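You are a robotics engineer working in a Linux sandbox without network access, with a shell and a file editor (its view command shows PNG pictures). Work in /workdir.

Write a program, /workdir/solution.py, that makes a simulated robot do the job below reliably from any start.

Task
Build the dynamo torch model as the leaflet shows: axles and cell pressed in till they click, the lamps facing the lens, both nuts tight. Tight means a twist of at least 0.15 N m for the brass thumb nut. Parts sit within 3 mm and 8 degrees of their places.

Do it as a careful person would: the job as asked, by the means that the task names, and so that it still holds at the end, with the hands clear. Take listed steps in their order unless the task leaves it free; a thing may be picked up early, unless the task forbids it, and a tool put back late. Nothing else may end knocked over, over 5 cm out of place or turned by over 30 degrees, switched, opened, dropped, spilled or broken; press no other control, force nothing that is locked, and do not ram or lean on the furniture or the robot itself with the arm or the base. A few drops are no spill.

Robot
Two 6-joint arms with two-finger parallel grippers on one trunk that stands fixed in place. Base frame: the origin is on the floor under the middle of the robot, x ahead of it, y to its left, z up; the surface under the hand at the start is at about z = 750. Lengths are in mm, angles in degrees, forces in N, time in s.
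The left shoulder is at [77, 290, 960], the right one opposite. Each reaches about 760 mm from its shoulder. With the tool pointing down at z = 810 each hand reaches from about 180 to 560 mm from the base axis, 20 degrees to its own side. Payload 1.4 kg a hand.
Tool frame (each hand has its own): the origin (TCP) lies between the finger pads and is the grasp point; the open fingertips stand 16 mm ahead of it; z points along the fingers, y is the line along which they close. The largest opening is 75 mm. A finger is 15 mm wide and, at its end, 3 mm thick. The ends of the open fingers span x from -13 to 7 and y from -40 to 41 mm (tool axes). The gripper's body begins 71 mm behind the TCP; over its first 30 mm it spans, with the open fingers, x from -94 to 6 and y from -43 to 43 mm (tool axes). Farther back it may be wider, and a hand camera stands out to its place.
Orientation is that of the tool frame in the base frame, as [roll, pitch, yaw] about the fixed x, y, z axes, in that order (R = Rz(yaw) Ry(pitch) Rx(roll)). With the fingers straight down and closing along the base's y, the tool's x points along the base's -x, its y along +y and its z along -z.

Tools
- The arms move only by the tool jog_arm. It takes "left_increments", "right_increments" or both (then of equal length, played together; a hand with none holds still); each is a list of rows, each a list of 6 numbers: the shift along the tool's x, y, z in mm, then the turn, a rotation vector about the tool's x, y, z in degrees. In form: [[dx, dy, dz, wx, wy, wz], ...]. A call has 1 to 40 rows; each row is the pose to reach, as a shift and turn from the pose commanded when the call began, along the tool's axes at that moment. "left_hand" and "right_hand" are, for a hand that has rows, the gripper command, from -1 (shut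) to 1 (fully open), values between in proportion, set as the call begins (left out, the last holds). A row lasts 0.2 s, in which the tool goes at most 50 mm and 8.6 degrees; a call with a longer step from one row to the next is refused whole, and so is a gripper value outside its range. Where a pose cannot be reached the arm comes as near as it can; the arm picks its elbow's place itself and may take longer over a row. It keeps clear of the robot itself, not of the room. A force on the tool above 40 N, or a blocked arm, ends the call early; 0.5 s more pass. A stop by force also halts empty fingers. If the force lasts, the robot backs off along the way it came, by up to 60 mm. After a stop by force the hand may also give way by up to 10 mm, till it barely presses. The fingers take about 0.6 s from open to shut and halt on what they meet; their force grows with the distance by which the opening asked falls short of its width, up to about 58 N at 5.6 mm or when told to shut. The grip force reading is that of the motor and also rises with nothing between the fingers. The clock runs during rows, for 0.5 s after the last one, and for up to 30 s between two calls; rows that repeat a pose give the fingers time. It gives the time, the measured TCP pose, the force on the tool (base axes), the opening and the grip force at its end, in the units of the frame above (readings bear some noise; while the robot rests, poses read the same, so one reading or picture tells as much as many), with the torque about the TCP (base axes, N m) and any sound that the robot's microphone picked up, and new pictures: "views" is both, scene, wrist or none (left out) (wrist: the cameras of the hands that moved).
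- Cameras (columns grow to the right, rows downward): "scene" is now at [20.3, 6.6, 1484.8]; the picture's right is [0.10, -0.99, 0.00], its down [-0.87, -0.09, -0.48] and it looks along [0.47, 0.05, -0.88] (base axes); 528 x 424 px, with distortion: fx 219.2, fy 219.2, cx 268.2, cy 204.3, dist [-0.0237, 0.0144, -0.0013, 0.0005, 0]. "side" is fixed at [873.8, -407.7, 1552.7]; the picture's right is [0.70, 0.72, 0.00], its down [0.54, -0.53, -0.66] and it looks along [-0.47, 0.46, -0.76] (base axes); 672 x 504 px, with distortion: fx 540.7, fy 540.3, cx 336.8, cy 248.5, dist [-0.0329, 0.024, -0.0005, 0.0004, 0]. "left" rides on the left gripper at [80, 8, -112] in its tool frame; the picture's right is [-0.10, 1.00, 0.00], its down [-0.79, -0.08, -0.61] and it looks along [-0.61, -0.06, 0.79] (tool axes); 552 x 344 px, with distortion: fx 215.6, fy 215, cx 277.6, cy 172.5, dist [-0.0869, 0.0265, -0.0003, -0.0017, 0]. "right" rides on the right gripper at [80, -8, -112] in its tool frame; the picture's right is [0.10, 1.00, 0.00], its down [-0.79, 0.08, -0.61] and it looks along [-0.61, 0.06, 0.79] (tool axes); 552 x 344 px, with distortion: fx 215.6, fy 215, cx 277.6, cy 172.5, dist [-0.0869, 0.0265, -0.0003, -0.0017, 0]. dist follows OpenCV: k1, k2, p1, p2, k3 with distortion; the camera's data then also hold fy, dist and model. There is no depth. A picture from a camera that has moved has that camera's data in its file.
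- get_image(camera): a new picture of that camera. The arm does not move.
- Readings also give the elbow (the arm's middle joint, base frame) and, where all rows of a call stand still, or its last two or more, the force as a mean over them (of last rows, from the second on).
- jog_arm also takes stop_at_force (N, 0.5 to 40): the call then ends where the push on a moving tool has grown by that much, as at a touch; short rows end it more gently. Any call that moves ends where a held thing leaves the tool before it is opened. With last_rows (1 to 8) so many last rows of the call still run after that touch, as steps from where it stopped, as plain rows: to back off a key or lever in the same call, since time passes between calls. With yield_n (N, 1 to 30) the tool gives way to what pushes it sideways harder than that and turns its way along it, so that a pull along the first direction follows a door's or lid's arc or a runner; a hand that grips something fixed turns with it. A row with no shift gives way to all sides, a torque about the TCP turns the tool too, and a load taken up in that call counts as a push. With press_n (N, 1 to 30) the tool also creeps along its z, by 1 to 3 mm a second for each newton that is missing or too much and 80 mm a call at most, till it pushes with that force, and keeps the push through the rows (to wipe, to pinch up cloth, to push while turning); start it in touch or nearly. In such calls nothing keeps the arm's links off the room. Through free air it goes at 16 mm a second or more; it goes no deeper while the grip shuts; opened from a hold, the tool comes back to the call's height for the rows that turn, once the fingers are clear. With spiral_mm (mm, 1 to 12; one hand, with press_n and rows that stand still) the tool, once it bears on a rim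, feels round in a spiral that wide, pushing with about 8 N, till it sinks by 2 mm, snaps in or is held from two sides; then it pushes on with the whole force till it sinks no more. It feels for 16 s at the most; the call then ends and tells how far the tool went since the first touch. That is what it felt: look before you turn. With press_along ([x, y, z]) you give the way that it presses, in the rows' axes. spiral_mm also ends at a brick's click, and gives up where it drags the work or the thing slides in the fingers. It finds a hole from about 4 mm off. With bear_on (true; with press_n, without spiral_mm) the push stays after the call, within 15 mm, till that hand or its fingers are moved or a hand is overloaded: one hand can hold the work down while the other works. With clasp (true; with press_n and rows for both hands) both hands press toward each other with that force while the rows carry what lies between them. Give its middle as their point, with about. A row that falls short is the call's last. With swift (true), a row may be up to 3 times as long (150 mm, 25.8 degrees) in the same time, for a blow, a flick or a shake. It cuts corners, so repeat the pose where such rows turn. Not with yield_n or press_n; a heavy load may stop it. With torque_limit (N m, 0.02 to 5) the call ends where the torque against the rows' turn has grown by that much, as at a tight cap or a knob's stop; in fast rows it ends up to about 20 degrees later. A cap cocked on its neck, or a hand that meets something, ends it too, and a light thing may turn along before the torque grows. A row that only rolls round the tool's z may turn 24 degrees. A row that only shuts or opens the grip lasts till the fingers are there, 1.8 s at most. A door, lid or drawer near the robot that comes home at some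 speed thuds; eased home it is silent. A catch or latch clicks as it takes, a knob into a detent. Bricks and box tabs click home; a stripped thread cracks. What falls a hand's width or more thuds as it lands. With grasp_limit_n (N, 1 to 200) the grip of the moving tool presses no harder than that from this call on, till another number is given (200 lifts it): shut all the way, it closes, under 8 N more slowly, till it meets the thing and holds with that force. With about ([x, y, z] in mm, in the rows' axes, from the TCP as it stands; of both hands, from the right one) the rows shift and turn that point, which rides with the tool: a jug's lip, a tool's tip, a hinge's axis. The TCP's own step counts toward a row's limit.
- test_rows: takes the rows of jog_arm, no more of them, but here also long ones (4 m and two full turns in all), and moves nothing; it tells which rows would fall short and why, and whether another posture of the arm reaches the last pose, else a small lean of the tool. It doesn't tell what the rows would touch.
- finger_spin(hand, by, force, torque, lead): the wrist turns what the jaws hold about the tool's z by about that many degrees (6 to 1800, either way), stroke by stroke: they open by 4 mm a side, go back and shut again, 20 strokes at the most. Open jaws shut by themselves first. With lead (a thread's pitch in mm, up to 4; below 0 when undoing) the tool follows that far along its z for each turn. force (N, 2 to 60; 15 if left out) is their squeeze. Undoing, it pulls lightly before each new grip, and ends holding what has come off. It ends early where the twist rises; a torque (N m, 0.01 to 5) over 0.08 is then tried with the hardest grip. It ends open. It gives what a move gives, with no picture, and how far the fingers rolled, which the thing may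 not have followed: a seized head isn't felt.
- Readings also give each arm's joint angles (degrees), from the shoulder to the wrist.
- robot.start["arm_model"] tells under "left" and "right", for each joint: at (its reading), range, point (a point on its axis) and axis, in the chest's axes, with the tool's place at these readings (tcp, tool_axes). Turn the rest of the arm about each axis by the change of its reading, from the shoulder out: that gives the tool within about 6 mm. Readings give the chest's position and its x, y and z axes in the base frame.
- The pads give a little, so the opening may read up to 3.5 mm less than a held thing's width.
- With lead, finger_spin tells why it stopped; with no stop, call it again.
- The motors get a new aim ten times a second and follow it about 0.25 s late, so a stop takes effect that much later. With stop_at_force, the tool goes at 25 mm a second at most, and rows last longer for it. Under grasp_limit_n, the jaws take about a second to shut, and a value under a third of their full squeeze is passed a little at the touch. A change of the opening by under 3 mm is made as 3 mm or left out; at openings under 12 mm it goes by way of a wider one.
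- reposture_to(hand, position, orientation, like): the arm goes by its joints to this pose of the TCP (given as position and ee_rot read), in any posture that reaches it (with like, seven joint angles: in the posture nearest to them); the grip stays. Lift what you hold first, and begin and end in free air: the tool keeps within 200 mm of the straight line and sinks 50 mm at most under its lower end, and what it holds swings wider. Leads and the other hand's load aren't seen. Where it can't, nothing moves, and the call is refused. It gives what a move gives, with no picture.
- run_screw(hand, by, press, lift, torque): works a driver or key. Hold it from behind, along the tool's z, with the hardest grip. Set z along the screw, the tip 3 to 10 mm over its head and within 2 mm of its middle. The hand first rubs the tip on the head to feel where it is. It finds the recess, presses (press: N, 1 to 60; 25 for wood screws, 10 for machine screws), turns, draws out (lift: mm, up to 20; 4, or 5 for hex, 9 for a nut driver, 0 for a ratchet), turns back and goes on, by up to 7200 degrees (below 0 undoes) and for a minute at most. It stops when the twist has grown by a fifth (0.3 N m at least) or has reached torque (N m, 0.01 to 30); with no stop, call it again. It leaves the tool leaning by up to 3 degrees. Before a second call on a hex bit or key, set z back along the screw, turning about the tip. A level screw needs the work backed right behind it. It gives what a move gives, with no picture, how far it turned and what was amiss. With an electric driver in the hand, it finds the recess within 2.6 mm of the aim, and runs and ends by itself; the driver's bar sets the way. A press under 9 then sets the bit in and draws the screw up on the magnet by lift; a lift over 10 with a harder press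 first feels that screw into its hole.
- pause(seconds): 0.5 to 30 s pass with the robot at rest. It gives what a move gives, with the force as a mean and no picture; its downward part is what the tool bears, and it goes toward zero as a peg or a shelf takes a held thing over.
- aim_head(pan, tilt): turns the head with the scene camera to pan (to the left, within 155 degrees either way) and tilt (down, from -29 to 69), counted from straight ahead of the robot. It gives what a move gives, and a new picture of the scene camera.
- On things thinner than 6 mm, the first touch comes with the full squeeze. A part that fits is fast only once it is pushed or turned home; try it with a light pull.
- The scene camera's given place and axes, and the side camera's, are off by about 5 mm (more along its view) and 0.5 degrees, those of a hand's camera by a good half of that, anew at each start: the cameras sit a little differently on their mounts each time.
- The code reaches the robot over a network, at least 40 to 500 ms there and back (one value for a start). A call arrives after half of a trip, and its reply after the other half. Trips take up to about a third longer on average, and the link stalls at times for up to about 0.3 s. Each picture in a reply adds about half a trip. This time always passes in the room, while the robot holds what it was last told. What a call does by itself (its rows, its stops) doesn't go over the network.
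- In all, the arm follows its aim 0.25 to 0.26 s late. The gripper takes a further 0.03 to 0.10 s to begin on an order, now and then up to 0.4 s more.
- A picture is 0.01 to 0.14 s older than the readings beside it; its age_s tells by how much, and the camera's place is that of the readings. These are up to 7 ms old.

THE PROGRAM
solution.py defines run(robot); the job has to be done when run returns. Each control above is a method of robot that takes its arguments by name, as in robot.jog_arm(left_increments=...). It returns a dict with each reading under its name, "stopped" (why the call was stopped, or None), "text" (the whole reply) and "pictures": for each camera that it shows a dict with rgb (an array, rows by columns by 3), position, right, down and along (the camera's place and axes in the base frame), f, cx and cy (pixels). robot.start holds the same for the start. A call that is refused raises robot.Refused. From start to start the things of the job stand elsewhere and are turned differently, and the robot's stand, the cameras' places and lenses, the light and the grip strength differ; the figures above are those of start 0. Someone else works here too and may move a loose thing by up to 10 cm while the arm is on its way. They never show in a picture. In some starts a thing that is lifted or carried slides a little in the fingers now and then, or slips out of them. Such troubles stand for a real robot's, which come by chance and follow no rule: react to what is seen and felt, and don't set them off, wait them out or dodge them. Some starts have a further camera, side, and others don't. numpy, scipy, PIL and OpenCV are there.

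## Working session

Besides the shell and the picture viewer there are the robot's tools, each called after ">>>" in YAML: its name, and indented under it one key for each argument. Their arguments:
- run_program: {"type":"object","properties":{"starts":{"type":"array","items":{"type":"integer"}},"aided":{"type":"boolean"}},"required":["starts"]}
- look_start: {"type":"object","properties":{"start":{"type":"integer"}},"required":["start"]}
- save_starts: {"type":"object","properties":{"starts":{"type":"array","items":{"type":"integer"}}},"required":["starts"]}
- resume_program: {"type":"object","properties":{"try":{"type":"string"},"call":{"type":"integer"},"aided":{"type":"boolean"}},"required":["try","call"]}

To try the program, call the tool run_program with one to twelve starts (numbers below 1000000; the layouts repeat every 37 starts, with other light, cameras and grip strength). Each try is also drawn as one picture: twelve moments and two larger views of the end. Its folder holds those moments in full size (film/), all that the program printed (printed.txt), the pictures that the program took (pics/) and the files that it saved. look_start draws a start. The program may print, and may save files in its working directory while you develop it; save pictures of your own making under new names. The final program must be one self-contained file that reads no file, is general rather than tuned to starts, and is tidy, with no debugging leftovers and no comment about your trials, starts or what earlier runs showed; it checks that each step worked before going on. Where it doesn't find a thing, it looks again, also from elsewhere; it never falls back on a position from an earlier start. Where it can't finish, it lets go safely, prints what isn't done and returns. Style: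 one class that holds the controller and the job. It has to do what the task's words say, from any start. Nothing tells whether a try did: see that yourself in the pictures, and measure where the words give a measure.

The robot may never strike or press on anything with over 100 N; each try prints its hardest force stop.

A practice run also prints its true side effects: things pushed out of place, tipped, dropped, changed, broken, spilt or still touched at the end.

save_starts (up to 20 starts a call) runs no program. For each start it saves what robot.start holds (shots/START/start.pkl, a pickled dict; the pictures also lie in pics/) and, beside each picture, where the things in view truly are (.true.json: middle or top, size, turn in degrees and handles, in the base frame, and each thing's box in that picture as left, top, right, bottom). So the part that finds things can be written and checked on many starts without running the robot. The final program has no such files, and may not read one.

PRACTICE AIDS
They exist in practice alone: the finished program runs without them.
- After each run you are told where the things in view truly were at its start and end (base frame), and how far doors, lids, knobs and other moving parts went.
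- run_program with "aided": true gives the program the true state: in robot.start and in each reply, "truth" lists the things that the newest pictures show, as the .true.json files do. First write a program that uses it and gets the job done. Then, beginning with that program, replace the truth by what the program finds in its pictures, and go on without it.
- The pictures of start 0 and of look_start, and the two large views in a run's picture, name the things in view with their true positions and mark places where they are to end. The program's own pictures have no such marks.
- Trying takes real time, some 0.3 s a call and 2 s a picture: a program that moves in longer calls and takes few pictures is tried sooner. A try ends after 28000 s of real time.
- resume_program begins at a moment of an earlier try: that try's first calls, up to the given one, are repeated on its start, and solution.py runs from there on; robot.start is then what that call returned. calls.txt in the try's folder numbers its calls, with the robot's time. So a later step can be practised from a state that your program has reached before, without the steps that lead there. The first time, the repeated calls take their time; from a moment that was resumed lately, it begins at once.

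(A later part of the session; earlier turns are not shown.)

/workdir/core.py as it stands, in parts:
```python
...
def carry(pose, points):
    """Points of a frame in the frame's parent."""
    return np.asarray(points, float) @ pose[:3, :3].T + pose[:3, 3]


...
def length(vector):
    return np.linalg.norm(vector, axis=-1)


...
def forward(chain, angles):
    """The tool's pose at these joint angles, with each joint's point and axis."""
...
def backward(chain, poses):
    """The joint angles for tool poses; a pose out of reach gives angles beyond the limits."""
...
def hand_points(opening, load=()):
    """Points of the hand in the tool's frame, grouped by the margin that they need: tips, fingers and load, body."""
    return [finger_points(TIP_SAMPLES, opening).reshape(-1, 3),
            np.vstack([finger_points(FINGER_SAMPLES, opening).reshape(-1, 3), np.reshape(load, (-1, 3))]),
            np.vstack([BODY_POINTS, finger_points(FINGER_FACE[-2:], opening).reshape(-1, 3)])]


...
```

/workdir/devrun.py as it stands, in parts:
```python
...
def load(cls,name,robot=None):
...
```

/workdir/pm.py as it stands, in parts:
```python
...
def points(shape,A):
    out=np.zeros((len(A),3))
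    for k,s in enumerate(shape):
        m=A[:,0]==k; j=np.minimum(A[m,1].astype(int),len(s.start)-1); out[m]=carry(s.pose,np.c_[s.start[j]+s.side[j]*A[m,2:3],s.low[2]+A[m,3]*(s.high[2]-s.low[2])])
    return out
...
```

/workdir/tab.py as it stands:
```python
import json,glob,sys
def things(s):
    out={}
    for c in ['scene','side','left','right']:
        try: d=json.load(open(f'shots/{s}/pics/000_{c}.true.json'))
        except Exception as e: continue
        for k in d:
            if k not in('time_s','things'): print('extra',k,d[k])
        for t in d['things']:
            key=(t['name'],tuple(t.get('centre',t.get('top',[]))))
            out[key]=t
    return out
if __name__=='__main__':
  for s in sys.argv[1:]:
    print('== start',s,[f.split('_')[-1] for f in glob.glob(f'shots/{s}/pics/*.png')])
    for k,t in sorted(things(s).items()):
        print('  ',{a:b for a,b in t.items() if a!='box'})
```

```bash
cd /workdir && cut -c1-500 runs/019_start2/log.txt | head -30; python - <<'EOF'
import pickle,re,collections
o=pickle.load(open('runs/019_start2/rows.pkl','rb'))
print(collections.Counter(re.sub(r'-?[\d.]+','N',t).replace('left','H').replace('right','H')[:260] for h,p,t in o).most_common(12))
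EOF
```

```text
left hand would fall short: row 1 (row 1: the arm would meet the other arm; short by 295.0 mm and 57.0 degrees; no clear posture reaches the last pose from here) ['stopped', 'text', 'left hand would fall short', 'truth', 'pictures']
left hand would fall short: row 1 (row 1: the arm would meet the other arm; short by 121.0 mm and 35.0 degrees; no clear posture reaches the last pose from here; it does with the tool turned by [-29.0, -4.0, 7.0] degrees about the base axes) ['stopped', 'text', 'left hand would fall short', 'truth', 'pictures']
left hand would fall short: row 1 (row 1: joint 6 at its end (1 is at the shoulder); short by 277.0 mm and 59.0 degrees; another posture of the arm reaches the last pose) ['stopped', 'text', 'left hand would fall short', 'truth', 'pictures']
right hand would fall short: row 1 (row 1: the arm would meet the robot's body; short by 52.0 mm and 4.0 degrees; no clear posture reaches the last pose from here; it does with the tool turned by [-20.0, 22.0, 1.0] degrees about the base axes) ['stopped', 'text', 'right hand would fall short', 'truth', 'pictures']
right hand would fall short: row 1 (row 1: joint 6 at its end (1 is at the shoulder); short by 558.0 mm and 137.0 degrees; another posture of the arm reaches the last pose) ['stopped', 'text', 'right hand would fall short', 'truth', 'pictures']
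every row is in reach ['stopped', 'text', 'every row is in reach', 'truth', 'pictures']
[('every row is in reach', 478), ('H hand would fall short: row N (row N: joint N at its end (N is at the shoulder); short by N mm and N degrees; another posture of the arm reaches the last pose)', 139), ("H hand would fall short: row N (row N: the arm would meet the robot's body; short by N mm and N degrees; no clear posture reaches the last pose from here)", 104), ("H hand would fall short: row N (row N: the arm would meet the robot's body; short by N mm and N degrees; no clear posture reaches the last pose from here; it does with the tool turned by [N, N, N] degrees about the base axes)", 84), ('H hand would fall short: row N (row N: the arm would meet the other arm; short by N mm and N degrees; no clear posture reaches the last pose from here; it does with the tool turned by [N, N, N] degrees about the base axes)', 69), ('H hand would fall short: row N (row N: the arm would meet the other arm; short by N mm and N degrees; no clear posture reaches the last pose from here)', 41), ('H hand would fall short: row N (row N: joint N at its end (N is at the shoulder); short by N mm and N degrees; no clear posture reaches the last pose from here)', 34), ('H hand would fall short: row N (row N: joint N at its end (N is at the shoulder); short by N mm and N degrees; no clear posture reaches the last pose from here; it does with the tool turned by [N, N, N] degrees about the base axes)', 25), ("H hand would fall short: row N (row N: the arm would meet the robot's body; short by N mm and N degrees; another posture of the arm reaches the last pose)", 18), ('H hand would fall short: row N (row N: the arm would meet the other arm; short by N mm and N degrees; another posture of the arm reaches the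 last pose)', 3), ("H hand would fall short: row N (row N: the arm can't take that pose from this posture; short by N mm and N degrees; no clear posture reaches the last pose from here)", 3), ("H hand would fall short: row N (row N: the arm can't take that pose from this posture; short by N mm and N degrees; another posture of the arm reaches the last pose)", 2)]
```

```bash
cd /workdir && cat > t50.py <<'EOF'
from t40 import *
b=load(B,'runs/017_start2/state.pkl'); o=pickle.load(open('runs/019_start2/rows.pkl','rb'))
rows=[]
for h,p,t in o:
    ok='every row' in t or 'another posture' in t; bad="robot's body" in t and 'no clear' in t
    if not(ok or bad): continue
    a=b.arms[h]; q=backward(a.chain,p); J=forward(a.chain,q)[1]; G=hand_points(75)
    def plate(P): return length(P-np.clip(P,(-200,-435,805),(166,435,866)))
    d=[plate(carry(p,g)).min() for g in G]
    W=np.array([J[3],J[4],J[5],p[:3]@(-44,0,-120,1)]); allp=np.vstack([carry(p,np.vstack(G)),W])
    rows.append([bad,*d,plate(W).min(),length(allp[:,:2]-a.chain.points[0,:2]).min(),length(allp[:,:2]-(0,0)).min(),*q,*p[:3,3]*(1,a.side,1)])
R=np.array(rows); bad=R[:,0]>0; names='tips fing body wrist base mast q1 q2 q3 q4 q5 q6 x y z'.split(); print(a.chain.points)
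for k,n in enumerate(names): print(n,'ok',np.percentile(R[~bad,k+1],[0,1,5,50,100]),'bad',np.percentile(R[bad,k+1],[0,50,90,99,100]))
pl=R[:,1:4].min(1); print('plate ok',np.percentile(pl[~bad],[0,1,2,5,10]))
m=bad&(pl>12); print(m.sum()); print(R[m][np.argsort(-pl[m])][:25,1:].round())
EOF
python t50.py
```

```text
[[  60.1  -300.    919.1 ]
 [  80.11 -300.    960.  ]
 [  80.11 -300.   1224.01]
 [ 325.09 -300.   1284.  ]
 [ 364.64 -300.   1210.01]
 [ 325.09 -300.   1210.01]]
tips ok [  0.     0.85  11.2   77.18 182.47] bad [  0.    17.27  74.24 124.73 144.32]
fing ok [  0.     0.     8.76  74.13 192.21] bad [  0.     0.    58.23 123.82 125.02]
body ok [  0.     0.     7.88  81.43 208.85] bad [  0.     0.    67.54 125.2  142.62]
wrist ok [ 22.61  49.83  84.47 173.59 296.61] bad [  0.    81.99 162.02 224.21 243.04]
base ok [ 24.73  44.08  69.05 164.22 401.13] bad [  1.48 107.52 245.36 340.01 343.75]
mast ok [ 20.37  70.99 113.51 292.27 542.15] bad [  4.69 164.97 344.75 426.71 449.23]
q1 ok [-109.4   -84.44  -58.59    8.41  117.02] bad [-112.55   49.96   82.19  102.45  106.06]
q2 ok [-69.42 -51.81 -36.73   5.6   68.94] bad [-84.74   5.18  35.42  53.03  55.06]
q3 ok [ 47.75  66.12  86.33 126.08 170.28] bad [ 80.41 145.17 165.68 170.64 171.71]
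q4 ok [-74.32 -40.5   -5.99  52.85  84.86] bad [-52.32  37.2   67.93  80.28  84.41]
q5 ok [ 23.14  30.26  43.43  92.11 159.91] bad [ 23.28 100.43 133.65 149.6  158.7 ]
q6 ok [-114.94 -112.27 -103.79    1.19  114.85] bad [-107.91   -8.06   80.52  110.5   113.42]
x ok [141.01 144.01 167.02 255.29 329.91] bad [140.04 184.08 260.54 286.1  309.67]
y ok [-99.74 -92.3  -62.19 279.05 519.57] bad [-99.57 186.83 384.74 478.18 519.37]
z ok [761.33 763.19 773.27 888.37 999.77] bad [760.06 835.73 926.75 983.   996.5 ]
plate ok [0.   0.   0.   0.33 7.84]
31
[[ 111.  124.  143.  243.    5.  272.   21.  -52.  136.   62.  110.   13.  211.  294.  988.]
 [ 112.  122.   92.  224.   16.  282.  -36.  -81.  150.   50.  110.   21.  158.  425.  997.]
 [  92.  102.  110.  223.    5.  255.  -25.  -70.  147.   53.   88.   26.  212.  343.  982.]
 [  89.  108.  119.  225.   15.  178.   59.  -56.  143.   53.  104.   14.  171.  176.  973.]
 [ 121.  124.   86.  209.   66.  232.   42.  -42.  143.   53.  138.   42.  246.  274.  968.]
 [  83.   91.   97.  208.    9.  228.   10.  -68.  149.   52.   73.   13.  196.  218.  966.]
 [ 125.  125.   77.  204.   64.  305.    7.  -46.  149.   33.  122.   13.  271.  356.  955.]
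 [  76.   96.  132.  224.   41.  125.   74.  -40.  137.   54.  112.    7.  164.  148.  970.]
 [ 110.  109.   75.  202.    9.  282.    8.  -71.  155.   38.   87.  -13.  247.  275.  968.]
 [  74.   91.   95.  209.    8.  239.   -4.  -82.  146.   69.   98.   21.  161.  314.  963.]
 [  97.  108.   70.  201.   14.  293.  -22.  -83.  155.   46.  106.    4.  193.  399.  973.]
 [ 101.  103.   61.  196.   20.  210.   28.  -84.  160.   36.   83.  -16.  221.  203.  979.]
 [  71.   58.   74.  159.  201.   13.  101.    7.  117.   63.  131.  -57.  147.   35.  963.]
 [  64.   53.   59.  157.   61.  290.  -27.  -47.  157.   30.   79.   23.  256.  343.  904.]
 [  48.   72.  124.  195.   43.  266.  -26.  -41.  141.   74.  112.   59.  140.  368.  934.]
 [  54.   43.   58.  129.   49.  237.   38.    0.  138.   84.  112.  -49.  163.  337.  941.]
 [  41.   65.  122.  187.   51.  235.   12.  -45.  144.   69.   81.  -41.  164.  279.  925.]
 [  62.   73.   39.  172.    6.  284. -113.  -70.  156.   80.   25.  -61.  170.  385.  949.]
 [  36.   50.   54.  164.   43.  142.   47.  -50.  156.   33.   71.  -11.  155.  129.  914.]
 [  35.   57.  110.  169.   28.  228.    5.  -29.  142.   80.   83.  104.  154.  231.  921.]
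 [  55.   32.   46.  135.   44.  185.   69.  -16.  147.   77.  131.  -26.  194.  299.  951.]
 [  29.   47.   96.  171.   65.  217.   33.  -25.  142.   43.   84.   -5.  214.  182.  901.]
 [  40.   29.   37.  129.   68.  276.   22.   -7.  145.   37.  100.   -5.  231.  267.  840.]
 [  41.   40.   27.  141.    6.  273.   -4.  -75.  165.   44.   78.  -10.  213.  283.  893.]
 [  26.   35.   70.  161.   50.  356.  -57.  -40.  152.   35.   95.  -13.  145.  477.  905.]]
```

```bash
cd /workdir; ls; wc -l src/*.py
```

```text
__pycache__
ba0.py
ba1.py
ba2.py
build.py
cal.pkl
casefit.py
core.py
crop.py
cu.py
dev.py
devjob.py
devrun.py
ed.py
geo.py
grid.py
head30.py
kin1.py
lib.py
mean_left.pkl
mean_right.pkl
mont.py
o1.txt
o2.txt
pics
pm.py
rect.py
runs
shots
solution.py
src
start0
t1.py
t10.py
t11.py
t12.py
t13.py
t14.py
t15.py
t16.py
t17.py
t18.py
t19.py
t2.py
t20.py
t21.py
t22.py
t23.py
t24.py
t25.py
t26.py
t27.py
t28.py
t29.py
t3.py
t30.py
t31.py
t32.py
t33.py
t34.py
t4.py
t40.py
t41.py
t42.py
t43.py
t44.py
t45.py
t46.py
t47.py
t48.py
t49.py
t5.py
t50.py
t6.py
t7.py
t8.py
t9.py
tab.py
tab2.py
v
  246 src/a_geometry.py
  151 src/b_arm.py
  115 src/c_fit.py
  197 src/d_models.py
   64 src/e_find.py
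   98 src/f_space.py
  215 src/g_parts.py
   81 src/g_plan.py
  290 src/h_robot.py
   81 src/i_stock.py
  116 src/j_job.py
    2 src/z_note.py
 1656 total
```

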